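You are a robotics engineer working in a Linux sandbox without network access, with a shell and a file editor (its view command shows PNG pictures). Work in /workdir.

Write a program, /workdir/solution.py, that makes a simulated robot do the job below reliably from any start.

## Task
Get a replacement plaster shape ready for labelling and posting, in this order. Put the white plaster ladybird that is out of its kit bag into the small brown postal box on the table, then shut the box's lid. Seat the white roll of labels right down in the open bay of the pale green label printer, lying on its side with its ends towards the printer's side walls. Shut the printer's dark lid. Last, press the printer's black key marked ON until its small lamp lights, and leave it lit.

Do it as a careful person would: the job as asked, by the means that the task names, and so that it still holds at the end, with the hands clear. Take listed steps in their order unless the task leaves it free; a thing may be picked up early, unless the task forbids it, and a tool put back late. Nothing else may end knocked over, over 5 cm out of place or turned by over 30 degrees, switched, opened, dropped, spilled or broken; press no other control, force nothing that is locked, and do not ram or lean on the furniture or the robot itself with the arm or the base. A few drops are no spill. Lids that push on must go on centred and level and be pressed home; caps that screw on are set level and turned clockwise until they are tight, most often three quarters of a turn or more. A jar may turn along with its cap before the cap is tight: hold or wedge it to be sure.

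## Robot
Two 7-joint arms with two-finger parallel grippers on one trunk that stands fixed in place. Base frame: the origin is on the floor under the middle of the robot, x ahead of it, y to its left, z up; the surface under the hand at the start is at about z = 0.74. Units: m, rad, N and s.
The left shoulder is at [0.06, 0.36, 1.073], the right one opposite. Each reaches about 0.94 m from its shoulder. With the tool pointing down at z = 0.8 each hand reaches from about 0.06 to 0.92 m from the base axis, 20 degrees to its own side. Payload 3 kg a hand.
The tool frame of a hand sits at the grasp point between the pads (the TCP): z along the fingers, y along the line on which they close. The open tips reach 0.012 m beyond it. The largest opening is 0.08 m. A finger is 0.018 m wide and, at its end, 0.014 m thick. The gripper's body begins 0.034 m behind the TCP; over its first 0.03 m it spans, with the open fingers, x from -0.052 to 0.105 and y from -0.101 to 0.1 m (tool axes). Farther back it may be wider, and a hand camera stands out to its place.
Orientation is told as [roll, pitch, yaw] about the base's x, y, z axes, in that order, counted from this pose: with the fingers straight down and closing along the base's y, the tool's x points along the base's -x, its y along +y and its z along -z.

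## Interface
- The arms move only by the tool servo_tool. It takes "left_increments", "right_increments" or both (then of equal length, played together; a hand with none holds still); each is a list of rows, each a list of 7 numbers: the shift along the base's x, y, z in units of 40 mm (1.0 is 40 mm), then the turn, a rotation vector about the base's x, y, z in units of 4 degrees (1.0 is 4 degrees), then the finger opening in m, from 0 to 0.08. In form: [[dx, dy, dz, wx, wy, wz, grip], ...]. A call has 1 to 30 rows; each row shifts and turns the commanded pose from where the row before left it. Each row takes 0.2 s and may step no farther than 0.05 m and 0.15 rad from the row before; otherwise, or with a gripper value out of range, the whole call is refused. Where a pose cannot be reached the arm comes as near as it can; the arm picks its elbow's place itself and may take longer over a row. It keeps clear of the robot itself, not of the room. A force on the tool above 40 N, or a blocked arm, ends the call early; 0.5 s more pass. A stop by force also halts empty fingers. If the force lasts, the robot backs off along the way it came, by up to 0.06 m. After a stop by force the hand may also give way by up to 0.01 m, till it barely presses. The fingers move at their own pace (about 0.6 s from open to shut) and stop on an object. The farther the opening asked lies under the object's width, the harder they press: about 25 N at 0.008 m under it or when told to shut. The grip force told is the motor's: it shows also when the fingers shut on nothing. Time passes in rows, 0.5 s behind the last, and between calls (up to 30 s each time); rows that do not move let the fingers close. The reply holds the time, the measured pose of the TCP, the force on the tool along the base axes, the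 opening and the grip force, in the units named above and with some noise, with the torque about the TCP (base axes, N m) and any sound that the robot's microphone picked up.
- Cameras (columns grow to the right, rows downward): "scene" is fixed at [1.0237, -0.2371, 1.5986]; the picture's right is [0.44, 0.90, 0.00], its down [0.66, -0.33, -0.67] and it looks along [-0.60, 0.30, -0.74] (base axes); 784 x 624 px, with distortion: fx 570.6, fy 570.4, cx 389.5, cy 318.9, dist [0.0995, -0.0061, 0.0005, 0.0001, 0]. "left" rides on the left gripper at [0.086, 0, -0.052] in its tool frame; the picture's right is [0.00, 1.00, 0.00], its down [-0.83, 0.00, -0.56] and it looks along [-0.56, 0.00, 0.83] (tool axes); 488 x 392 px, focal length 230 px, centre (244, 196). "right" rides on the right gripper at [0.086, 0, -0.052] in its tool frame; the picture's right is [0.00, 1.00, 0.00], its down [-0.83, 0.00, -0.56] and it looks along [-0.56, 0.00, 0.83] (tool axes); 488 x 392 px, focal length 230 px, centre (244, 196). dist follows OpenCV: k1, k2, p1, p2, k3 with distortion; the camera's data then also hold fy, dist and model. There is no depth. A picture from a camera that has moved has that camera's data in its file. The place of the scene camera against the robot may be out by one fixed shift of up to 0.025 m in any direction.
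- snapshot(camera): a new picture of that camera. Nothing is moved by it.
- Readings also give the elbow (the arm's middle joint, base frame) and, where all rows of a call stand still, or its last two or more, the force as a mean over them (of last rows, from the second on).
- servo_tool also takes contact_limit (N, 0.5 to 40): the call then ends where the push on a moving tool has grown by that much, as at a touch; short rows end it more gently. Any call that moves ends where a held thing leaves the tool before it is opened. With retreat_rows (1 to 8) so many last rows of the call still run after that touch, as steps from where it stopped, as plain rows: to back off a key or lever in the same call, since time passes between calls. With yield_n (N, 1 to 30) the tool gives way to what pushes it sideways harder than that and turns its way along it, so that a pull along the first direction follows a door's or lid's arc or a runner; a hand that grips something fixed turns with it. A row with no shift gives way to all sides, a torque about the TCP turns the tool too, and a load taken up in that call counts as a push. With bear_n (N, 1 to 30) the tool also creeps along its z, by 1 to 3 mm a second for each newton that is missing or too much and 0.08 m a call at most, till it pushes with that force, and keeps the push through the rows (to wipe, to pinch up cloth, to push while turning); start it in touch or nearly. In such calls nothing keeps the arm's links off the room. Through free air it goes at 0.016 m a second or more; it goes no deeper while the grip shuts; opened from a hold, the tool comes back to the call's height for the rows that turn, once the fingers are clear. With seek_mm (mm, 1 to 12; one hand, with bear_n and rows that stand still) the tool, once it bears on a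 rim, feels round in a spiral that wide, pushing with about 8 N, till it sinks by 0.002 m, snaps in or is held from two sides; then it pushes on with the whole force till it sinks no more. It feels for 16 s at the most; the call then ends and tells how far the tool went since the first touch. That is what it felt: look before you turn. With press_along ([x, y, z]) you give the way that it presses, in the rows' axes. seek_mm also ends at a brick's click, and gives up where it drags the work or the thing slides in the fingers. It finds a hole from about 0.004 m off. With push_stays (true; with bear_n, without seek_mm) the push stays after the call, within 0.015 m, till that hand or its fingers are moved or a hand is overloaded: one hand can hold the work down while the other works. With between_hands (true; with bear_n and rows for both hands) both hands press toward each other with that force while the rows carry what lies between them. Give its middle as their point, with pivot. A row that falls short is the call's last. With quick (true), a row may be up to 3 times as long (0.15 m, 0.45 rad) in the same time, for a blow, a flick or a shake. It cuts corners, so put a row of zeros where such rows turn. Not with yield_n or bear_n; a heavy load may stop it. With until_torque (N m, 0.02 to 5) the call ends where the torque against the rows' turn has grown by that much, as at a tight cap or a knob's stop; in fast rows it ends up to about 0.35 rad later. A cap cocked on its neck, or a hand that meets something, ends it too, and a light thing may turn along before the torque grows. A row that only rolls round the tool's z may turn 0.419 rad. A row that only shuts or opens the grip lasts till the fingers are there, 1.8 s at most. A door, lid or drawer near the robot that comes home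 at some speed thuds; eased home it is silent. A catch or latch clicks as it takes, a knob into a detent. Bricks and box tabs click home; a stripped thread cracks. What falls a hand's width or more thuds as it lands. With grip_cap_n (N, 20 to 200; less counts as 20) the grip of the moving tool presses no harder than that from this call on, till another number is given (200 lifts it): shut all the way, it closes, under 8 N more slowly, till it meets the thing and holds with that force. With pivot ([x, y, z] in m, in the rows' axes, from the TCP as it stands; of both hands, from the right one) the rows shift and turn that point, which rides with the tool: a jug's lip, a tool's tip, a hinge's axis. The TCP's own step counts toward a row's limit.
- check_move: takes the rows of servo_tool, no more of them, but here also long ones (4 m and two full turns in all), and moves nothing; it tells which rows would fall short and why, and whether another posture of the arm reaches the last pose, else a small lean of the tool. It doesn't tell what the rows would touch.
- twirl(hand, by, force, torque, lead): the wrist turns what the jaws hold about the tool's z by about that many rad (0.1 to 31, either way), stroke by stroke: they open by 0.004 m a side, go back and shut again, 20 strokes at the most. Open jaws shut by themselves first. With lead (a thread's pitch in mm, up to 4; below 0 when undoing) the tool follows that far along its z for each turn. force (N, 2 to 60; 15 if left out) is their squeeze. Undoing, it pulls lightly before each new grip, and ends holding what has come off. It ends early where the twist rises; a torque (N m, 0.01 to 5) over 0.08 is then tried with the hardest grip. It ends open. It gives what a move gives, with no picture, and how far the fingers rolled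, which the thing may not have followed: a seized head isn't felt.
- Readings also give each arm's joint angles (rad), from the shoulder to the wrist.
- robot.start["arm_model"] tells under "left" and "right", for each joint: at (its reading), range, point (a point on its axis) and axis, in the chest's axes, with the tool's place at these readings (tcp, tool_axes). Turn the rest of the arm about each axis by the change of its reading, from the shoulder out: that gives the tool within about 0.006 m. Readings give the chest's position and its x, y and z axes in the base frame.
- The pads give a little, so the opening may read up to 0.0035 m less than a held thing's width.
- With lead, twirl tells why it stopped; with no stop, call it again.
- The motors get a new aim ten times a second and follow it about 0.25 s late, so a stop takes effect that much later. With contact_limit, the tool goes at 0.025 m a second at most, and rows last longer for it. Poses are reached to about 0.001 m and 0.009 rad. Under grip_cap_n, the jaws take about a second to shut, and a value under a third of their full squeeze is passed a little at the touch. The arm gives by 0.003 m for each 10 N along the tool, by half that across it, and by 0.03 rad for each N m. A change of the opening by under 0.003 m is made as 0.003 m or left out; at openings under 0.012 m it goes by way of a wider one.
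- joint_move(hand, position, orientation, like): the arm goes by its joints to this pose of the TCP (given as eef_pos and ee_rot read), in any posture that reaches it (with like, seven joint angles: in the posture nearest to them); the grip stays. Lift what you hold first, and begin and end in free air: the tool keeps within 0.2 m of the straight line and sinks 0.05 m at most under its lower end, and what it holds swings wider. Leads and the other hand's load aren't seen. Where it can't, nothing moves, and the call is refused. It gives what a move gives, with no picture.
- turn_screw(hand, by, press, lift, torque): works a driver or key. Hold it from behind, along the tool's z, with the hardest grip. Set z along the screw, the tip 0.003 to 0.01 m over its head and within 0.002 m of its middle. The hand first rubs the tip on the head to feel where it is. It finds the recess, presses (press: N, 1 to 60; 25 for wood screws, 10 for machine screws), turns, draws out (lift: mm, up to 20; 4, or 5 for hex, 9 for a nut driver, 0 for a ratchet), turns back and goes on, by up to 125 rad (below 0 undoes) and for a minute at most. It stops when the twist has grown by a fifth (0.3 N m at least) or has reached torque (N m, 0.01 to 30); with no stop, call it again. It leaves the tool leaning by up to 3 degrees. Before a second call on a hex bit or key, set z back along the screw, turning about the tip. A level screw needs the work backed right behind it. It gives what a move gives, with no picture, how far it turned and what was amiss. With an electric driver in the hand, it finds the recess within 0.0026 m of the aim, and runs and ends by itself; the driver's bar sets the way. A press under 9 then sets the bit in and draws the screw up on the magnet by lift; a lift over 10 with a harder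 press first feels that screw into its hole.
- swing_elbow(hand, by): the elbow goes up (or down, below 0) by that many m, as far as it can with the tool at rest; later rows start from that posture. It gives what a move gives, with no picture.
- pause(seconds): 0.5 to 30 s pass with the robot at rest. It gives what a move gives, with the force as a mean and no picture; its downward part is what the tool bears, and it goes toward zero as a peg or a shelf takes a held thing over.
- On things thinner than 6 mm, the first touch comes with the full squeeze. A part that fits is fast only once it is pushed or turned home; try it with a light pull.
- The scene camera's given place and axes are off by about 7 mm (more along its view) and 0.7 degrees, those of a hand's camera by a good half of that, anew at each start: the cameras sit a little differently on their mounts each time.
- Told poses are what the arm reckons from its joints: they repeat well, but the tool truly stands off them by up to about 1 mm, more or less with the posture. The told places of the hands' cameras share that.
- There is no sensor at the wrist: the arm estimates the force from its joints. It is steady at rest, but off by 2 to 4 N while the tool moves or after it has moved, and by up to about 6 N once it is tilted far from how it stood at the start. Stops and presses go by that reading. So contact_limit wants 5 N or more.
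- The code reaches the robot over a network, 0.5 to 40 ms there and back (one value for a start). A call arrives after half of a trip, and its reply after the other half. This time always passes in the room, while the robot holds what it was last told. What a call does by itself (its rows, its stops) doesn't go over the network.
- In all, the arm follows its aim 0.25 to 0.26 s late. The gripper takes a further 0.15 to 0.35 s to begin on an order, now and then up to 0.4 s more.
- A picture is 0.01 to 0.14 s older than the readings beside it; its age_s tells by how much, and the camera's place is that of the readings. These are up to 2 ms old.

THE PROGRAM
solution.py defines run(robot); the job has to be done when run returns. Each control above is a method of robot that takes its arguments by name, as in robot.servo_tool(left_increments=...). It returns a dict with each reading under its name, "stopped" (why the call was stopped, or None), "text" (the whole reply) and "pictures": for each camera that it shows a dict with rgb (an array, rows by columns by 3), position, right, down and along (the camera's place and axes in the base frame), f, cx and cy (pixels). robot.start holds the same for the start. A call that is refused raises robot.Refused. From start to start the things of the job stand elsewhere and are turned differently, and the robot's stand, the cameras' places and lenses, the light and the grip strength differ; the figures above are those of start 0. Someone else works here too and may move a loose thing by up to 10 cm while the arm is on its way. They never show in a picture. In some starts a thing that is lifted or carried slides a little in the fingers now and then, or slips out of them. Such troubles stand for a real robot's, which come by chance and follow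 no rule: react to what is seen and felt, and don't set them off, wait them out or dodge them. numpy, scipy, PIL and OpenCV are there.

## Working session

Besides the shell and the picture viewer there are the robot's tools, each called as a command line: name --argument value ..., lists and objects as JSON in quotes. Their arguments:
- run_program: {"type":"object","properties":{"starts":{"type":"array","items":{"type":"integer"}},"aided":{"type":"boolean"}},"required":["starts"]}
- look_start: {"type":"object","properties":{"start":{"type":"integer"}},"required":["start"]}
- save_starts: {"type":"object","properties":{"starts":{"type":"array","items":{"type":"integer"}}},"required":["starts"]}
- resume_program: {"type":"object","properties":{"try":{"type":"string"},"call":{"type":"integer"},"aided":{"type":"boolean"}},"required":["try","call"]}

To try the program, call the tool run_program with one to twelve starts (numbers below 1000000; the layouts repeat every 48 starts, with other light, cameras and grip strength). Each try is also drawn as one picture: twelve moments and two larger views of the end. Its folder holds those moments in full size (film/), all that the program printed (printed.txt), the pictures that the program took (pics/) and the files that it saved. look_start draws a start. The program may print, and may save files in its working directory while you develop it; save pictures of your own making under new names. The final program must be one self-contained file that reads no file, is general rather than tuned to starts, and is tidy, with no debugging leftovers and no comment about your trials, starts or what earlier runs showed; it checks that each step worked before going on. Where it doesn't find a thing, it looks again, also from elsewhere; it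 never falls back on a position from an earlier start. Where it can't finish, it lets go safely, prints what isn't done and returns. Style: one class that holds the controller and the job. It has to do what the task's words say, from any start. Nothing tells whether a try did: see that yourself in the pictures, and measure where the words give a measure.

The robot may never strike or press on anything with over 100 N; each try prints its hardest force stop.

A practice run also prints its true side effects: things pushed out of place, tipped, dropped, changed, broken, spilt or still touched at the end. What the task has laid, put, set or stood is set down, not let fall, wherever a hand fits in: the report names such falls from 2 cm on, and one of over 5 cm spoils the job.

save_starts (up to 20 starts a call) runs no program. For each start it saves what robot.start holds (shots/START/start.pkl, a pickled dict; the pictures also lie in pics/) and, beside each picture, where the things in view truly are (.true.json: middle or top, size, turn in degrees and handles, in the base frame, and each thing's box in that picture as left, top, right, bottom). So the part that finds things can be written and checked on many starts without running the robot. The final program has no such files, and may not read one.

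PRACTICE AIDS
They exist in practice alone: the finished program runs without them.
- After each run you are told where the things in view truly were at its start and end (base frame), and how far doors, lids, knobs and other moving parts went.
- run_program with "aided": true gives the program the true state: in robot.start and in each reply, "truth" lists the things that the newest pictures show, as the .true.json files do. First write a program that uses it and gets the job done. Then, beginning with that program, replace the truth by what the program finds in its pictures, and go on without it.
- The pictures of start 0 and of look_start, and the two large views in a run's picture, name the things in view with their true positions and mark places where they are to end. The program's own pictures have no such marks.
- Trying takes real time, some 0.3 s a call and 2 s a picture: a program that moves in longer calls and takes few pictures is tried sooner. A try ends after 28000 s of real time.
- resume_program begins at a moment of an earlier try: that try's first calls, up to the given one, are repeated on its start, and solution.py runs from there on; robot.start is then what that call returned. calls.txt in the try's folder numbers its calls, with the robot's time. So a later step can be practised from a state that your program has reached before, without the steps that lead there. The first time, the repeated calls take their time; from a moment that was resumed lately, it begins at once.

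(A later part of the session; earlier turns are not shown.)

View /workdir/v/m.png

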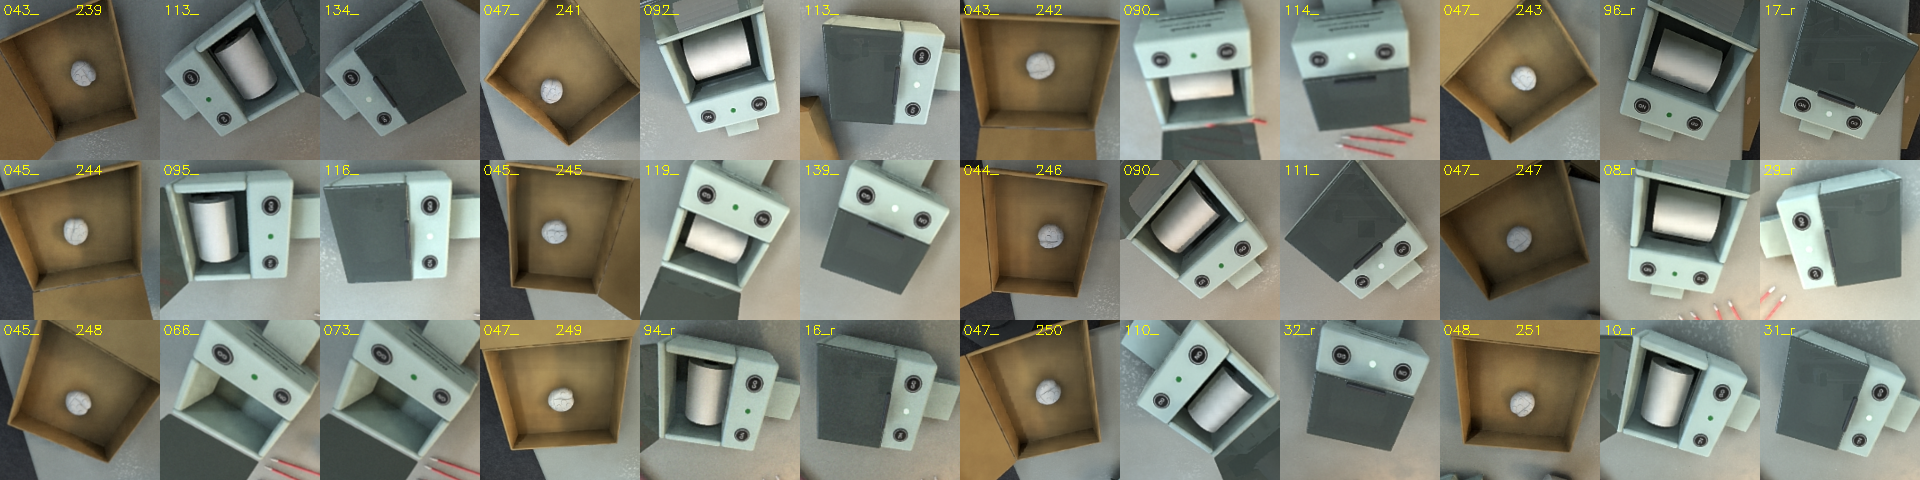

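```bash
cd /workdir; ls; cmp solution.py good_v1.py && echo same; cmp job.py good_v1.py && echo same2; wc -l part_*.py solution.py
```

```text
__pycache__
base.py
build.sh
dev.py
droptest.py
good_v1.py
job.py
part_geo.py
part_job.py
part_vis.py
pics
runs
shots
solution.py
solution_backup1.py
start0
tools
v
same
same2
   292 part_geo.py
   790 part_job.py
   326 part_vis.py
  1408 solution.py
  2816 total
```

```bash
cd /workdir; cat part_job.py | head -520
```

```text
class Job:
    """Controls the two arms and does the job."""

    def __init__(self, robot):
        self.robot = robot
        self.reading = robot.start
        self.grip = {hand: float(np.clip(robot.start[hand + "_width"], 0, OPEN)) for hand in HANDS}
        self.active = "left"
        self.places = {}
        self.lids = {kind: lid.open for kind, lid in LIDS.items()}
        self.overview = []
        self.free_spots = np.zeros((0, 2))
        self.held = None
        self.pad_views = {hand: [] for hand in HANDS}
        self.mounts = {hand: np.zeros(6) for hand in HANDS}

    # ------------------------------------------------------------- moving
    def pose(self, hand):
        position = np.array(self.reading[hand + "_eef_pos"])
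        axes = Rotation.from_euler("xyz", self.reading[hand + "_ee_rot"]).as_matrix() @ FINGERS_DOWN
        bearing = position - SHOULDER[hand]
        last_joint = self.reading[hand + "_joint angles"][6] * (1 if hand == "left" else -1)
        return tool_pose(position, axes, np.arctan2(bearing[1], bearing[0]) + last_joint)

    def width(self, hand):
        return self.reading[hand + "_width"]

    def rows(self, hand, poses):
        rows = []
        for a, b in zip(poses, poses[1:]):
            swing = Rotation.from_matrix(tool_axes(b) @ tool_axes(a).T).as_rotvec()
            rows.append([*((b[:3] - a[:3]) / 0.04).tolist(), *(swing / DEG / 4).tolist(), self.grip[hand]])
        return rows

    def play(self, hand, rows, **options):
        """Play the rows; returns why they were stopped, or None."""
        for first in range(0, len(rows), 30):
            self.reading = self.robot.servo_tool(**{hand + "_increments": rows[first:first + 30]}, **options)
            if self.reading["stopped"]:
                return self.reading["stopped"]
        return None

    def move(self, hand, poses, step=FREE, **options):
        """Move along straight lines through the poses; returns why the move was stopped, or None."""
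        start = self.pose(hand)
        path = between([start, *poses], step, 0.13 if step >= FREE else 0.09)
        return self.play(hand, self.rows(hand, [start, *path]), **options)

    def arrived(self, hand, pose, tolerance=0.004):
        error = self.pose(hand) - pose
        return np.linalg.norm(error[:3]) < tolerance and np.linalg.norm([wrap(error[3]), *error[4:]]) < 0.05

    def set_grip(self, hand, opening):
        self.grip[hand] = opening
        self.play(hand, [[0, 0, 0, 0, 0, 0, opening]])

    def touch(self, hand, pose, beyond, force):
        """Creep down through the pose until something is met; returns the tool's height above the pose."""
        if not self.move(hand, [raised(pose, 0.005)], NEAR, contact_limit=force):
            self.move(hand, [raised(pose, -beyond)], CREEP, contact_limit=force)
        return self.pose(hand)[2] - pose[2]

    def park(self, hand):
        if not self.arrived(hand, REST[hand], 0.02):
            self.travel(hand, REST[hand])

    def use(self, hand, opening):
        """Get the other arm out of this one's way, and set the opening that the fingers take as they move."""
        self.park(HANDS[1 - HANDS.index(hand)])
        self.active, self.grip[hand] = hand, opening

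    def travel(self, hand, goal):
        """Go up, across and down to the goal; says whether the tool got there."""
        load = self.held if self.held and self.held.hand == hand else None
        stopped = self.move(hand, self.plan_route(hand, goal, load), LOADED if load else FREE)
        if not stopped and not self.arrived(hand, goal):
            self.move(hand, [goal], LOADED)
        return not stopped and self.arrived(hand, goal, 0.01)

    # ----------------------------------------------------------- planning
    def solids(self, kind, with_lid=True):
        """Where the parts of the box or the printer are."""
        return solids_of(kind, self.places[kind], self.lids[kind] if with_lid else None)

    def obstacles(self, without=None):
        """Points on the things that are known to stand on the table."""
        points = [np.zeros((0, 3))]
        for kind, place in self.places.items():
            if kind != without:
                points.append(surface(self.solids(kind), 0.009) if kind in BODIES else on_table(place, HULLS[kind]))
        return np.vstack(points)

    def is_bare(self, spot):
        return (np.linalg.norm(self.free_spots - spot[:2], axis=1) < 0.035).any()

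    def plan_route(self, hand, goal, load):
        """The corners of a low way to the goal that keeps clear of everything; a load rather goes round than over."""
        start = self.pose(hand)
        points = self.obstacles(without=load and load.kind)
        solids = PALM + fingers(OPEN if load else self.grip[hand]) + ([load.solid] if load else [])
        heights = TABLE + (load.hang if load else TIP) + np.arange(0.05, 0.27, 0.015)
        aside = unit(np.cross(UP, goal[:3] - start[:3]))
        bends = [shifted(start + share * (goal - start), offset * aside)
                 for share in (0.3, 0.7) for offset in np.arange(-0.25, 0.26, 0.05)] if load else []
        routes = []
        for height, bend in itertools.product(heights, [[]] + [[pose] for pose in bends if self.is_bare(pose)]):
            corners = [raised(pose, max(0, height - pose[2])) for pose in (start, *bend, goal)]
            length = np.linalg.norm(np.diff(corners, axis=0)[:, :2], axis=1).sum()
            routes.append(SimpleNamespace(corners=corners, cost=height + 0.2 * length + 0.005 * len(bend)))

        def blocked(route):
            if any(self.strain(hand, [pose], solids, points) > 1 for pose in route.corners[1:-1]):
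                return np.inf
            poses = between(route.corners, 0.015, 0.15)[:-1]
            return 0 if all(clearance(hand, pose, solids, points) > 0.018 for pose in poses) else np.inf

        route = cheapest(routes, blocked)
        corners = route.corners if route else [raised(pose, max(0, heights[-1] - pose[2])) for pose in (start, goal)]
        path = [start, *corners, goal]
        return [b for a, b in zip(path, path[1:]) if np.abs(b - a).max() > 1e-3] or [goal]

    def options(self, hands, position, axes, cost, **more):
        """An option for each way in which one of the hands can take a pose."""
        out = []
        for hand in hands:
            if np.linalg.norm(position - 0.207 * axes[:, 2] - SHOULDER[hand]) > WRIST_REACH + 0.088:
                continue
            for pose in with_turns(hand, position, axes):
                _, _, reach, twist = arm_shape(hand, pose)
                if reach < WRIST_REACH:
                    effort = np.linalg.norm(pose[4:]) / (10 * DEG) + 0.25 * abs(twist) + 0.6 * (hand != self.active)
                    out.append(SimpleNamespace(hand=hand, pose=pose, cost=cost + effort, **more))
        return out

    @staticmethod
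    def strain(hand, poses, solids, points, wanted=0.02):
        """The cost of stretching the arm and of passing near things in these poses; inf if it cannot be done."""
        shapes = [arm_shape(hand, pose) for pose in poses]
        reach = max(shape[2] for shape in shapes)
        low, high = WRIST_TURN[hand]
        if reach > WRIST_REACH or not all(low - 0.1 < shape[3] < high + 0.1 for shape in shapes):
            return np.inf
        gap = wanted
        for pose in poses:
            lowest = pose[2] + (PALM_CORNERS @ tool_axes(pose)[2]).min()
            gap = min(gap, lowest - TABLE, clearance(hand, pose, solids, points))
            if gap < 0.003:
                return np.inf
        return 40 * max(0, reach - 0.675) + 8 * (1 - gap / wanted) ** 2

    @staticmethod
    def way_in(pose, back):
        """The poses passed on the way down to a pose, the last stretch along the fingers."""
        hover = backed(pose, back)
        return [pose, backed(pose, back / 2), hover] + [raised(hover, h) for h in (0.03, 0.06, 0.09)]

    def plan_view(self, point, height, hands=HANDS, twists=(0, -0.6, 0.6, -1.2, 1.2, -1.8, 1.8)):
        """A pose from which a hand's camera has the point in clear view."""
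        points = self.obstacles()
        walls = [part for kind in BODIES if kind in self.places for part in self.solids(kind)]
        marks = point + rings([(0.012, 0.012)], [0.003], 6)
        options = []
        for hand, twist, pull in itertools.product(hands, twists, (0, 0.04, 0.08, 0.12, 0.16, 0.2)):
            outward = unit((point - SHOULDER[hand]) * [1, 1, 0])
            position = (point - pull * outward) * [1, 1, 0] + (TABLE + height) * UP
            axes = nodded(np.arctan2(outward[1], outward[0]) + twist, 0)
            options += self.options([hand], position, axes, 15 * pull)

        def extra_cost(option):
            axes = tool_axes(option.pose)
            eye = option.pose[:3] + axes @ CAMERA_PLACE
            x, y, z = (point - eye) @ axes @ CAMERA_AXES
            if abs(x) > 0.7 * z or not -0.6 * z < y < 0.25 * z:
                return np.inf
            cover = hidden(marks, eye, walls, 0.0).mean()
            return 6 * cover + self.strain(option.hand, [option.pose], PALM + fingers(OPEN), points)

        return cheapest(options, extra_cost)

    def ladybird_grasps(self):
        place = self.places["ladybird"]
        pad = surface([cuboid(-PAD, PAD, 0, 0, -0.006, TIP)], 0.001)
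        options = []
        nods = [*degrees(0, 7, 14, 20), *DEG * np.r_[27, 34, 40, 45]]
        for yaw, nod in itertools.product(np.arange(0, 360, 10) * DEG, nods):
            axes = nodded(yaw, nod)
            spread = pad @ axes.T
            lowest = spread[:, 2].min()
            middle = spread[spread[:, 2] < lowest + 0.007].mean(0)
            position = origin_of(place) - [middle[0], middle[1], lowest - 0.0015]
            options += self.options(HANDS, position, axes, 0, opening=0.056, size=(0.030, 0.039))
        return options

    def roll_end_grasps(self, hands=HANDS):
        """Grasps by the upper edge of the two ends, so that the roll hangs far below the fingertips."""
        place = self.places["roll"]
        options = []
        for side, nod in itertools.product(degrees(90), degrees(0, 8, 16, 24, 32, 40)):
            axes = nodded(place[2] + side, nod)
            position = origin_of(place) + ROLL_RADIUS * UP - ROLL_DEPTH * axes[:, 2]
            options += self.options(hands, position, axes, 0, opening=OPEN, size=(0.059, 0.067))
        return options

    def roll_moving_grasps(self):
        """Any grasp across the roll or by its ends that is good enough for moving it on the table."""
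        place = self.places["roll"]
        tips = surface(fingers(0.072), 1.0)
        nods = [*degrees(0, 12, 22, 30), *DEG * np.r_[37, 43, 49]]
        slides = (0, 0.011, 0.017, 0.023, 0.028)
        across = itertools.product((0, np.pi), degrees(0, 10, 19, 28), nods, degrees(0, 7, 13, 19), slides)
        by_ends = itertools.product(degrees(90), degrees(0, 8), nods, degrees(0, 8), [None])
        options = []
        for side, skew, nod, cant, slide in itertools.chain(across, by_ends):
            axes = nodded(place[2] + side + skew, nod, cant)
            cost = (abs(skew) + abs(cant) / 2) / (10 * DEG)
            middle = origin_of(place) + ROLL_RADIUS * UP
            if slide is None:
                options += self.options(HANDS, middle - 0.025 * axes[:, 2], axes, 2 * cost, opening=OPEN,
                                        size=(0.059, 0.072))
            elif (offset := slide + 0.028 * abs(skew)) < 0.029:
                along = turn(place[2])[:, 0]
                position = middle - 0.007 * axes[:, 2] - slide * np.sign(along @ axes[:, 2]) * along
                if position[2] + (tips @ axes[2]).min() > TABLE + 0.002:
                    options += self.options(HANDS, position, axes, cost + 80 * slide + 700 * max(0, offset - 0.021),
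                                            opening=0.068 + 0.024 * abs(skew), size=(0.042, 0.07))
        return options

    def plan_grasp(self, kind, options):
        points = self.obstacles(without=kind)
        own = on_table(self.places[kind], HULLS[kind])

        def extra_cost(option):
            if clearance(option.hand, option.pose, PALM, own) < 0.002:
                return np.inf
            return self.strain(option.hand, self.way_in(option.pose, HOVER), PALM + fingers(option.opening), points)

        return cheapest(options, extra_cost)

    def plan_into_box(self):
        """Where the fingers let the ladybird go, just above the floor."""
        place, hand, nod = self.places["box"], self.held.hand, np.arcsin(tool_axes(self.held.pose)[2, 0])
        points = self.obstacles(without="ladybird")
        points = points[points[:, 2] > TABLE + BOX_FLOOR + 0.002]
        options = []
        for yaw, tilt, y in itertools.product(np.arange(0, 360, 15) * DEG, np.array([0, 6, -6, 11, -11]) * DEG,
                                              (-0.008, -0.022, 0.006)):
            axes = nodded(place[2] + yaw, tilt)
            position = on_table(place, [0, y, BOX_FLOOR + 0.003]) - TIP * axes[:, 2]
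            options += self.options([hand], position, axes, 20 * abs(y + 0.008) + abs(tilt - nod) / (8 * DEG))
        return cheapest(options, lambda o: self.strain(
            hand, [raised(o.pose, h) for h in np.arange(0, 0.16, 0.02)], PALM + fingers(0.052), points, 0.012))

    def plan_into_bay(self, hand):
        """Where the fingertips rest on the side walls with the roll hanging in the bay."""
        place = self.places["printer"]
        points = self.obstacles(without="roll")
        options = []
        for side, tilt, cant in itertools.product((90, -90), np.array([4, 8, 12, 16, 20, 25, 30, 35]) * DEG,
                                                  degrees(0, 3, 6, 9, 12, 15)):
            axes = nodded(place[2] + side * DEG, -np.sign(side) * tilt, cant)
            lowest = (surface(fingers(ROLL_LENGTH), 1.0) @ axes[2]).min()
            position = on_table(place, [0, -0.003, 0]) - ROLL_DEPTH * axes[:, 2]
            position[2] = TABLE + RIM - lowest
            options += self.options([hand], position, axes, abs(cant) / (2 * DEG))
        return cheapest(options, lambda o: self.strain(
            o.hand, [raised(o.pose, h) for h in np.arange(0, 0.13, 0.015)], PALM, points, 0.012))

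    def lid_sweep(self, kind, axes, side):
        """Tool positions that push the lid shut from behind with closed fingers, or None if the hand is in the way."""
        lid, place = LIDS[kind], self.places[kind]
        own = turn(place[2]).T @ axes
        tips = surface(fingers(0), 0.002) @ own.T
        positions = []
        for angle in np.linspace(self.lids[kind] + 0.011 / lid.push_radius, 0, 20):
            frame = lid_axes(angle)
            local, pointing = tips @ frame, frame.T @ own[:, 2]
            position = np.array([side, -lid.push_radius, 0]) - TIP * pointing
            if pointing[2] > 0:
                overlap = (lid.length - lid.push_radius) * unit(pointing[1:])[0]
                position[1] = overlap - lid.length - local[:, 1].max()
            position[2] = lid.face - local[local[:, 1] + position[1] > -lid.length - 0.001, 2].min()
            position = frame @ position + lid.hinge
            if gap_to((surface(lid_solids(kind, angle), 0.008) - position) @ own, PALM).min() < 0.006:
                return None
            positions.append(on_table(place, position))
        return positions

    def plan_lid(self, kind):
        lid, place = LIDS[kind], self.places[kind]
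        points = np.vstack([self.obstacles(without=kind), surface(self.solids(kind, with_lid=False), 0.009)])
        everything = self.obstacles()
        edge = on_table(place, lid_axes(self.lids[kind]) @ [0, -lid.push_radius, 0] + lid.hinge)
        outer = turn(place[2]) @ lid_axes(self.lids[kind])[:, 2]
        leans = [np.zeros(3)] + [size * DEG * turn(way * DEG)[:, 0] for size in (10, 20, 28, 35, 42, 48)
                                 for way in range(0, 360, 30)]
        options = []
        for yaw, lean, side in itertools.product(np.arange(0, 360, 30) * DEG, leans, lid.push_sides):
            axes = rotation(lean) @ nodded(place[2] + yaw, 0)
            if axes[:, 2] @ outer < np.sin(68 * DEG):
                cost = abs(np.sin(2 * yaw)) + 0.3 * abs(np.cos(yaw)) + 30 * abs(side)
                options.append(SimpleNamespace(axes=axes, side=side, extra=cost,
                                               cost=cost + np.linalg.norm(lean) / (10 * DEG)))

        def extra_cost(option):
            if not self.options(HANDS, edge + turn(place[2])[:, 0] * option.side, option.axes, 0):
                return np.inf
            positions = self.lid_sweep(kind, option.axes, option.side)
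            if positions is None:
                return np.inf

            def path_cost(way):
                way.poses = [np.array([*position, *way.pose[3:]]) for position in positions]
                way_in = self.way_in(way.pose, 0.04)
                return (self.strain(way.hand, way.poses + [raised(way.poses[-1], 0.06)], PALM, points)
                        + self.strain(way.hand, way_in, PALM + fingers(0), everything, 0.006)
                        + self.strain(way.hand, way.poses[:-3], fingers(0), points, 0.006))

            option.way = cheapest(self.options(HANDS, positions[0], option.axes, option.extra), path_cost)
            return np.inf if option.way is None else option.way.total - option.cost

        best = cheapest(options, extra_cost)
        return best and best.way

    def plan_key(self):
        """A pose in which one corner of the closed fingertips rests on the ON key."""
        place = self.places["printer"]
        points = self.obstacles()
        corners = surface(fingers(0)[:2], 1.0)
        options = []
        for yaw, nod, cant in itertools.product(np.arange(0, 360, 15) * DEG, degrees(9, 18, 27, 36), degrees(7)):
            axes = nodded(place[2] + yaw, nod, cant)
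            corner = corners[np.argmin(corners @ axes[2])]
            position = on_table(place, ON_KEY) - axes @ (corner * [0.8, 0.85, 1])
            if gap_to((on_table(place, [GO_KEY]) - position) @ axes, fingers(0))[0] > 0.025:
                options += self.options(HANDS, position, axes, 0.5 * abs(wrap(yaw - 90 * DEG)))
        return cheapest(options, lambda o: self.strain(
            o.hand, [raised(o.pose, h) for h in np.arange(0, 0.1, 0.02)], PALM, points))

    def plan_roll_stand(self, grasp, next_grasp):
        """Where on the bare table to lay the roll so that next_grasp() finds an easy one."""
        old, printer = self.places["roll"], self.places["printer"]
        points = self.obstacles(without="roll")
        axes, offset = tool_axes(grasp.pose), grasp.pose[:3] - origin_of(old)
        options = []
        for spot in self.free_spots:
            if np.linalg.norm(points[:, :2] - spot, axis=1).min() < 0.07:
                continue
            for swing in np.arange(-180, 180, 20) * DEG:
                cost = 4 * np.linalg.norm(spot - old[:2]) + 4 * np.linalg.norm(spot - printer[:2]) + 0.2 * abs(swing)
                options += self.options([grasp.hand], origin_of(spot) + turn(swing) @ offset, turn(swing) @ axes,
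                                        cost, place=np.array([*spot, old[2] + swing]))

        def extra_cost(option):
            cost = self.strain(grasp.hand, self.way_in(option.pose, HOVER), PALM + fingers(grasp.opening), points)
            return cost if cost == np.inf else cost + max(0, self.cost_at("roll", option.place, next_grasp) - 1.5)

        return cheapest(options, extra_cost)

    def cost_at(self, kind, place, plan):
        """What plan() would cost if a thing lay at another place."""
        old, self.places[kind] = self.places[kind], place
        option = plan()
        self.places[kind] = old
        return np.inf if option is None else option.total

    def presses_on(self, kind):
        """Poses with an edge of the closed fingertips on the middle of the thing's top; on the roll it lies across."""
        place, corners = self.places[kind], surface(fingers(0)[:2], 1.0)
        top = origin_of(place) + HULLS[kind][:, 2].max() * UP
        if kind == "roll":
            yaws, cants = np.r_[-60:61:6, 120:241:6] * DEG, [0]
        else:
            yaws, cants = np.arange(0, 360, 12) * DEG, degrees(0, 8, 18, 28)
        options = []
        for yaw, nod, cant in itertools.product(yaws, degrees(6, 14, 21, 27, 33, 39, 45, 50), cants):
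            axes = nodded(place[2] + yaw, nod, cant)
            spread = corners @ axes.T
            lowest = spread[spread[:, 2] < spread[:, 2].min() + 1e-4].mean(0)
            options += self.options(HANDS, top - lowest, axes, 3 * abs(cant) + (kind == "roll") * abs(np.sin(yaw)))
        return options

    def plan_drag(self, kind, next_grasp):
        """A stroke that slides a thing over bare table to where next_grasp() finds one; the roll goes endwise."""
        old, points, tool = self.places[kind], self.obstacles(without=kind), PALM + fingers(0)
        hull, low = on_table(old, HULLS[kind]), points[points[:, 2] < TABLE + 0.05]
        presses = list(itertools.islice(
            (press for press in sorted(self.presses_on(kind), key=lambda press: press.cost)
             if self.strain(press.hand, self.way_in(press.pose, HOVER), tool, points) < np.inf), 25))
        slides = []
        for way, length in itertools.product(range(0, 360, 180 if kind == "roll" else 24), (0.02, 0.04, 0.07)):
            shift = length * turn(old[2] + way * DEG)[:, 0]
            place = old + [*shift[:2], 0]
            if self.is_bare(place) and all(gap_to_line(low, point + 0.2 * shift, point + shift).min() > 0.008
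                                           for point in hull[::3]):
                slides.append(SimpleNamespace(shift=shift, place=place, cost=30 * length))

        def extra_cost(slide):
            def stroke_cost(press):
                poses = [shifted(press.pose, share * slide.shift) for share in (0.25, 0.5, 0.75, 1)]
                return self.strain(press.hand, poses + self.way_in(poses[-1], HOVER) + [press.pose], tool, points)

            slide.press = cheapest(presses, stroke_cost)
            return np.inf if slide.press is None else slide.press.total + self.cost_at(kind, slide.place, next_grasp)

        return cheapest(slides, extra_cost)

    # ------------------------------------------------------------- seeing
    def look(self, hand):
        """A new picture from a hand's camera, with the camera's place corrected by where it shows the pads."""
        return self.develop(hand, self.robot.snapshot(camera=hand)["pictures"][hand])

    def develop(self, hand, shot):
        lens = np.array([shot["f"], shot["cx"] - 0.5, shot["cy"] - 0.5])
        if self.width(hand) > OPEN - 0.001 and len(self.pad_views[hand]) < 5:
            self.pad_views[hand].append(shot["rgb"])
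            self.mounts[hand] = mount_of(np.mean(self.pad_views[hand], 0), lens)
        shift, swing = self.mounts[hand].reshape(2, 3)
        axes = np.column_stack([shot["right"], shot["down"], shot["along"]]) @ rotation(-swing)
        pose = self.pose(hand)
        parts = PALM[:1] + fingers(self.width(hand)) + ([self.held.solid] if self.held else [])
        return picture_of(shot["rgb"], lens, shot["position"] - axes @ shift, axes,
                          placed(parts, tool_axes(pose), pose[:3]))

    def holder_of(self, place):
        """The box or the printer, if the place lies in its hollow."""
        for kind, room in HOLLOWS.items():
            if kind in self.places:
                offset = (origin_of(place) - origin_of(self.places[kind])) @ turn(self.places[kind][2])
                if (np.abs(offset[:2]) < room.size).all():
                    return kind
        return None

    def solids_besides(self, kind):
        return [part for other in BODIES if other in self.places and other != kind for part in self.solids(other)]

    def find(self, kind, picture, near=None):
        """The best sighting of a thing in the picture, about a place or on the whole table; None if there is none."""
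        solids = self.solids_besides(kind)
        tiles = TILES if near is None else [near[:2]]
        matches = np.vstack([likely_places(picture, kind, tile, solids) for tile in tiles])
        guesses = list(matches[np.argsort(-matches[:, 0])][:GUESSES[kind], 1:])
        if kind == "box":
            guesses += [guess + [0, 0, np.pi] for guess in guesses]
        sightings = []
        for guess in guesses + ([] if near is None else [near]):
            holder = kind in HULLS and self.holder_of(guess)
            floor = HOLLOWS[holder].floor if holder else 0.0
            sighting = sighting_of(picture, kind, guess, self.lids.get(kind), floor, solids)
            if kind in HULLS and solids:
                core = on_table(sighting.place, 0.8 * HULLS[kind] + (floor + 0.003) * UP)
                sighting.score *= gap_to(core, solids).min() > 0
            if near is not None and place_change(kind, near, sighting.place) < 0.012:
                sighting.score *= 1.25
            sightings.append(sighting)
        return max((s for s in sightings if s.score > SEEN), key=lambda s: s.score, default=None)

    def gauge_lid(self, kind, picture):
        """If the picture clearly shows the lid open at another angle than was thought, note that."""
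        place, solids = self.places[kind], self.solids_besides(kind)
        angles = np.arange(14 * DEG, LIDS[kind].open + 5 * DEG, 2 * DEG)
        scores = [lid_support(picture, kind, place, angle, solids) for angle in angles]
        best, needed = np.argmax(scores), lid_support(picture, kind, place, self.lids[kind], solids) + 0.25
        if scores[best] > max(SEEN + 0.1, needed) and abs(angles[best] - self.lids[kind]) > 7 * DEG:
            self.lids[kind] = angles[best]

    def survey(self, shift=0.0):
        """Photograph the table from above with each hand's camera."""
        self.overview = []
        for hand in sorted(HANDS, key=lambda hand: hand == self.active):
            self.use(hand, OPEN)
            side = np.sign(SHOULDER[hand][1])
            for x, nod in ((0.52, 18 * DEG), (0.72, 7 * DEG)):
                position = np.array([x, side * (0.13 + shift), 1.08])
                self.travel(hand, tool_pose(position, nodded(-0.2 * side, nod)))
                self.overview.append(self.look(hand))

    def search(self, kind, anew=True):
        """Find a thing anywhere on the table, from more places until it is seen clearly."""
        sightings = []
        for attempt, shift in enumerate((0.0, 0.12, -0.1)):
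            if attempt or anew:
                self.survey(shift)
            sightings += filter(None, (self.find(kind, picture) for picture in self.overview))
            if any(sighting.score > SURE for sighting in sightings):
                break
        if not sightings:
            raise RuntimeError(f"the {kind} was not found")
        self.places[kind] = max(sightings, key=lambda sighting: sighting.score).place

    def inspect(self, kind):
        """Look at a thing from close by and note where it is; returns the picture."""
        for attempt in range(4):
            if attempt > 1:
                self.search(kind)
            target = on_table(self.places[kind], VIEW_POINTS[kind])
            view = attempt != 1 and self.plan_view(target, VIEW_HEIGHTS[kind]) or self.plan_view(target, 0.3)
            if view:
                self.use(view.hand, OPEN)
                self.travel(view.hand, view.pose)
                picture = self.watch(kind, view.hand)
                if picture:
                    return picture
        raise RuntimeError(f"the {kind} could not be seen from close by")

    def watch(self, kind, hand):
        """Measure a thing's place with the hand's camera until it is at rest; returns the picture if it was seen."""
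        for _ in range(6):
            picture, before = self.look(hand), self.places[kind]
            sighting = self.find(kind, picture, before)
            if sighting is None:
                return None
            self.places[kind] = sighting.place
            if place_change(kind, before, sighting.place) < 0.005:
                break
            self.reading = self.robot.pause(seconds=0.5)
        return picture

    def recheck(self, kind, hand, pose):
```

```bash
cd /workdir; sed -n 520,800p part_job.py
```

```text
    def recheck(self, kind, hand, pose):
        """Look again before going in: the pose, corrected for what is seen, or None if the thing has been moved."""
        planned, hover, opening = self.places[kind], self.pose(hand), self.grip[hand]
        unseen = not self.watch(kind, hand) and kind in HULLS
        if unseen:
            self.inspect(kind)
        place = self.places[kind]
        if place_change(kind, planned, place) > 0.008:
            return None
        if unseen:
            self.use(hand, opening)
            if not self.travel(hand, hover):
                return None
        swing = turn(0.0 if kind == "ladybird" else wrap(place[2] - planned[2], np.pi))
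        return tool_pose(origin_of(place) + swing @ (pose[:3] - origin_of(planned)), swing @ tool_axes(pose), pose[3])

    def has_moved(self, kind, hand):
        """Whether the hand's camera clearly shows a thing away from its place; if so, the new one is noted."""
        sighting = self.find(kind, self.look(hand), self.places[kind])
        if not sighting or sighting.score < SURE or place_change(kind, self.places[kind], sighting.place) < 0.011:
            return False
        self.places[kind] = sighting.place
        return True

    # ----------------------------------------------------------- handling
    def pick(self, kind, plan):
        """Grasp a thing and lift it a little; says False if plan() finds no grasp."""
        for _ in range(8):
            grasp = plan()
            if grasp is None:
                return False
            hand = grasp.hand
            self.use(hand, grasp.opening)
            if not self.travel(hand, backed(grasp.pose, HOVER)):
                self.inspect(kind)
                continue
            grasp.pose = self.recheck(kind, hand, grasp.pose)
            if grasp.pose is None:
                continue
            if self.close_on(kind, grasp):
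                return True
            self.let_go(hand, grasp.opening)
            if not self.watch(kind, hand):
                self.inspect(kind)
        raise RuntimeError(f"the {kind} could not be picked up")

    def close_on(self, kind, grasp):
        """Go down round the thing, make sure that it is still there, grip and lift; says whether it is held."""
        hand, place = grasp.hand, self.places[kind]
        stopped = (self.move(hand, [backed(grasp.pose, 0.03), backed(grasp.pose, 0.004)], NEAR, contact_limit=7)
                   or self.move(hand, [grasp.pose], CREEP, contact_limit=7))
        if (stopped and not self.arrived(hand, grasp.pose, 0.0025)) or self.has_moved(kind, hand):
            return False
        self.set_grip(hand, 0.0)
        grasp.kind, grasp.pose, self.held = kind, self.pose(hand), grasp
        points = (on_table(place, HULLS[kind]) - grasp.pose[:3]) @ tool_axes(grasp.pose)
        grasp.solid, grasp.hang = cuboid(*np.c_[points.min(0), points.max(0)].ravel()), points[:, 2].max()
        if not grasp.size[0] < self.width(hand) < grasp.size[1]:
            return False
        self.move(hand, [raised(grasp.pose, 0.015)], NEAR)
        return self.holds()

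    def holds(self):
        return bool(self.held) and self.width(self.held.hand) > 0.7 * self.held.size[0]

    def still_held(self):
        """If the held thing has slipped out, note that it is to be looked for below the hand."""
        if self.held and not self.holds():
            grasp, self.held = self.held, None
            print(f"The {grasp.kind} slipped out of the fingers.")
            self.places[grasp.kind] = np.array([*self.pose(grasp.hand)[:2], self.places[grasp.kind][2]])
        return bool(self.held)

    def carry(self, goal):
        """Take the held thing to a pose; says whether it is still held."""
        for _ in range(3):
            if self.travel(self.held.hand, goal) or not self.holds():
                return self.still_held()
        raise RuntimeError(f"the hand is held up while it carries the {self.held.kind}")

    def let_go(self, hand, opening):
        self.set_grip(hand, opening)
        self.held = None
        self.move(hand, [backed(self.pose(hand), HOVER)], NEAR)

    def lay_down(self, pose, place):
        """Set the held thing on the table."""
        grasp = self.held
        if self.carry(raised(pose, 0.015)):
            self.touch(grasp.hand, pose, 0.004, 6)
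            self.let_go(grasp.hand, grasp.opening)
            self.places[grasp.kind] = place

    def set_into(self, holder, plan):
        """Lower the held thing into the box or the printer and let it go, or else lay it back where it lay."""
        grasp, hollow = self.held, HOLLOWS[holder]
        for _ in range(3):
            goal = plan()
            if goal is None:
                raise RuntimeError(f"the hand cannot reach into the {holder}")
            if not self.carry(raised(goal.pose, hollow.hover)):
                return
            pose = self.recheck(holder, grasp.hand, goal.pose)
            if pose is None:
                continue
            self.move(grasp.hand, [raised(pose, hollow.hover)], NEAR)
            height = self.touch(grasp.hand, pose, 0.005, 6)
            if not self.still_held():
                return
            if hollow.landing[0] < height < hollow.landing[1]:
                self.move(grasp.hand, [raised(pose, height + 0.001)], CREEP)
                self.let_go(grasp.hand, hollow.opening)
                spot = pose[:2] if holder == "box" else self.places[holder][:2]
                self.places[grasp.kind] = np.array([*spot, self.places[holder][2]])
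                return
            self.move(grasp.hand, [raised(pose, hollow.hover)], NEAR)
            break
        self.lay_down(grasp.pose, self.places[grasp.kind])
        self.inspect(holder)

    def drag(self, kind, next_grasp):
        """Slide a thing that cannot be grasped where it lies, with the closed fingertips on top of it."""
        slide = self.plan_drag(kind, next_grasp)
        if slide is None:
            raise RuntimeError(f"no hand can get at the {kind} where it lies")
        hand, pose = slide.press.hand, slide.press.pose
        self.use(hand, 0.0)
        pose = self.recheck(kind, hand, pose) if self.travel(hand, backed(pose, HOVER)) else None
        if pose is None:
            return
        stopped = self.move(hand, [raised(pose, 0.012)], NEAR, contact_limit=7)
        if not stopped and self.touch(hand, pose, 0.004, 7) < 0.005:
            start = self.pose(hand)
            path = [start] * 4 + between([start, shifted(start, slide.shift)], NEAR / 2, 1)
            self.play(hand, self.rows(hand, path), bear_n=8, press_along=[0, 0, -1])
            self.places[kind] = slide.place
        clear = raised(self.pose(hand), 0.008)
        self.move(hand, [clear, backed(clear, HOVER)], NEAR)

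    def move_roll(self, next_grasp):
        """Lay the roll elsewhere on the table, so that next_grasp() finds one."""
        def plan():
            return self.plan_grasp("roll", self.roll_moving_grasps())

        if not self.pick("roll", plan):
            self.drag("roll", plan)
            return
        goal = self.plan_roll_stand(self.held, next_grasp)
        if goal is None:
            raise RuntimeError("there is no free place to lay the roll")
        self.lay_down(goal.pose, goal.place)

    # ------------------------------------------------------------ the job
    def find_things(self):
        self.survey()
        for kind in ("printer", "box", "roll", "ladybird"):
            self.search(kind, anew=False)
        marks = [self.places[kind][:2] for kind in HULLS]
        self.free_spots = bare_spots(self.overview, marks, self.solids_besides(None))
        for kind in BODIES:
            self.gauge_lid(kind, self.inspect(kind))
        self.inspect("roll")

    def pack_ladybird(self):
        def plan():
            return self.plan_grasp("ladybird", self.ladybird_grasps())

        for _ in range(7):
            self.inspect("ladybird")
            if self.holder_of(self.places["ladybird"]) == "box":
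                del self.places["ladybird"]
                return
            if self.pick("ladybird", plan):
                self.set_into("box", self.plan_into_box)
            elif self.cost_at("roll", np.zeros(3), plan) == np.inf:
                self.drag("ladybird", plan)
            else:
                self.inspect("roll")
                self.move_roll(plan)
                self.inspect("roll")
        raise RuntimeError("the ladybird is not in the box")

    def shut_lid(self, kind):
        for _ in range(6):
            self.gauge_lid(kind, self.inspect(kind))
            if self.lids[kind] == 0:
                return
            sweep = self.plan_lid(kind)
            if sweep is None:
                raise RuntimeError(f"no hand can get behind the lid of the {kind}")
            hand, poses = sweep.hand, sweep.poses
            self.use(hand, 0.0)
            if not self.travel(hand, backed(poses[0], 0.04)) or self.has_moved(kind, hand):
                continue
            if not (self.move(hand, poses[:1], NEAR, contact_limit=7) or self.move(hand, poses[1:-3], NEAR)
                    or self.move(hand, poses[-3:-1], NEAR / 2)):
                height = self.touch(hand, poses[-1], 0.006, 10)
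                if height > -0.004:
                    self.lids[kind] = height / LIDS[kind].push_radius if height > 0.003 else 0.0
            self.move(hand, [backed(self.pose(hand), 0.05)], LOADED)
        raise RuntimeError(f"the lid of the {kind} is not shut")

    def load_roll(self):
        for _ in range(8):
            self.inspect("roll")
            if self.holder_of(self.places["roll"]) == "printer":
                if abs(wrap(self.places.pop("roll")[2] - self.places["printer"][2], np.pi)) > 25 * DEG:
                    raise RuntimeError("the roll lies askew in the bay")
                return
            ways = [way for way in (self.plan_into_bay(hand) for hand in HANDS) if way]
            if not ways:
                raise RuntimeError("no hand reaches the printer's bay")
            hands = [way.hand for way in ways if way.total < min(other.total for other in ways) + 3]

            def plan():
                return self.plan_grasp("roll", self.roll_end_grasps(hands))

            if self.pick("roll", plan):
                self.set_into("printer", lambda: self.plan_into_bay(self.held.hand))
            else:
                self.move_roll(plan)
        raise RuntimeError("the roll is not in the bay")

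    def switch_on(self):
        for force in (8, 8, 10, 12, 15):
            press = self.plan_key()
            if press is None:
                raise RuntimeError("no hand reaches the ON key")
            hand = press.hand
            self.use(hand, 0.0)
            arrived = self.travel(hand, raised(press.pose, 0.04))
            pose = self.recheck("printer", hand, press.pose) if arrived else None
            if pose is not None:
                self.move(hand, [raised(pose, 0.04)], NEAR)
                self.touch(hand, pose, 0.006, force)
                self.move(hand, [raised(pose, 0.04)], NEAR)
            glow = lamp_glow(self.inspect("printer"), self.places["printer"])
            if glow > LIT:
                return
            if np.isnan(glow):
                raise RuntimeError("the printer's lamp cannot be seen")
        raise RuntimeError("the printer's lamp is not lit")

    def withdraw(self):
        """Put back what is still held, and take both hands clear."""
        if self.still_held():
            grasp = self.held
            self.travel(grasp.hand, raised(grasp.pose, 0.015))
            self.touch(grasp.hand, grasp.pose, 0.004, 6)
            self.let_go(grasp.hand, grasp.opening)
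        for hand in HANDS:
            self.park(hand)

    def work(self):
        steps = [("find the things", self.find_things),
                 ("put the ladybird into the box", self.pack_ladybird),
                 ("shut the box", lambda: self.shut_lid("box")),
                 ("seat the roll in the printer", self.load_roll),
                 ("shut the printer", lambda: self.shut_lid("printer")),
                 ("switch the printer on", self.switch_on)]
        try:
            while steps:
                steps[0][1]()
                print("Done:", steps.pop(0)[0])
        except (RuntimeError, self.robot.Refused) as trouble:
            print(f"Stopped: {trouble}. Not done: {'; '.join(name for name, _ in steps)}.")
        self.withdraw()


def run(robot):
    Job(robot).work()
```

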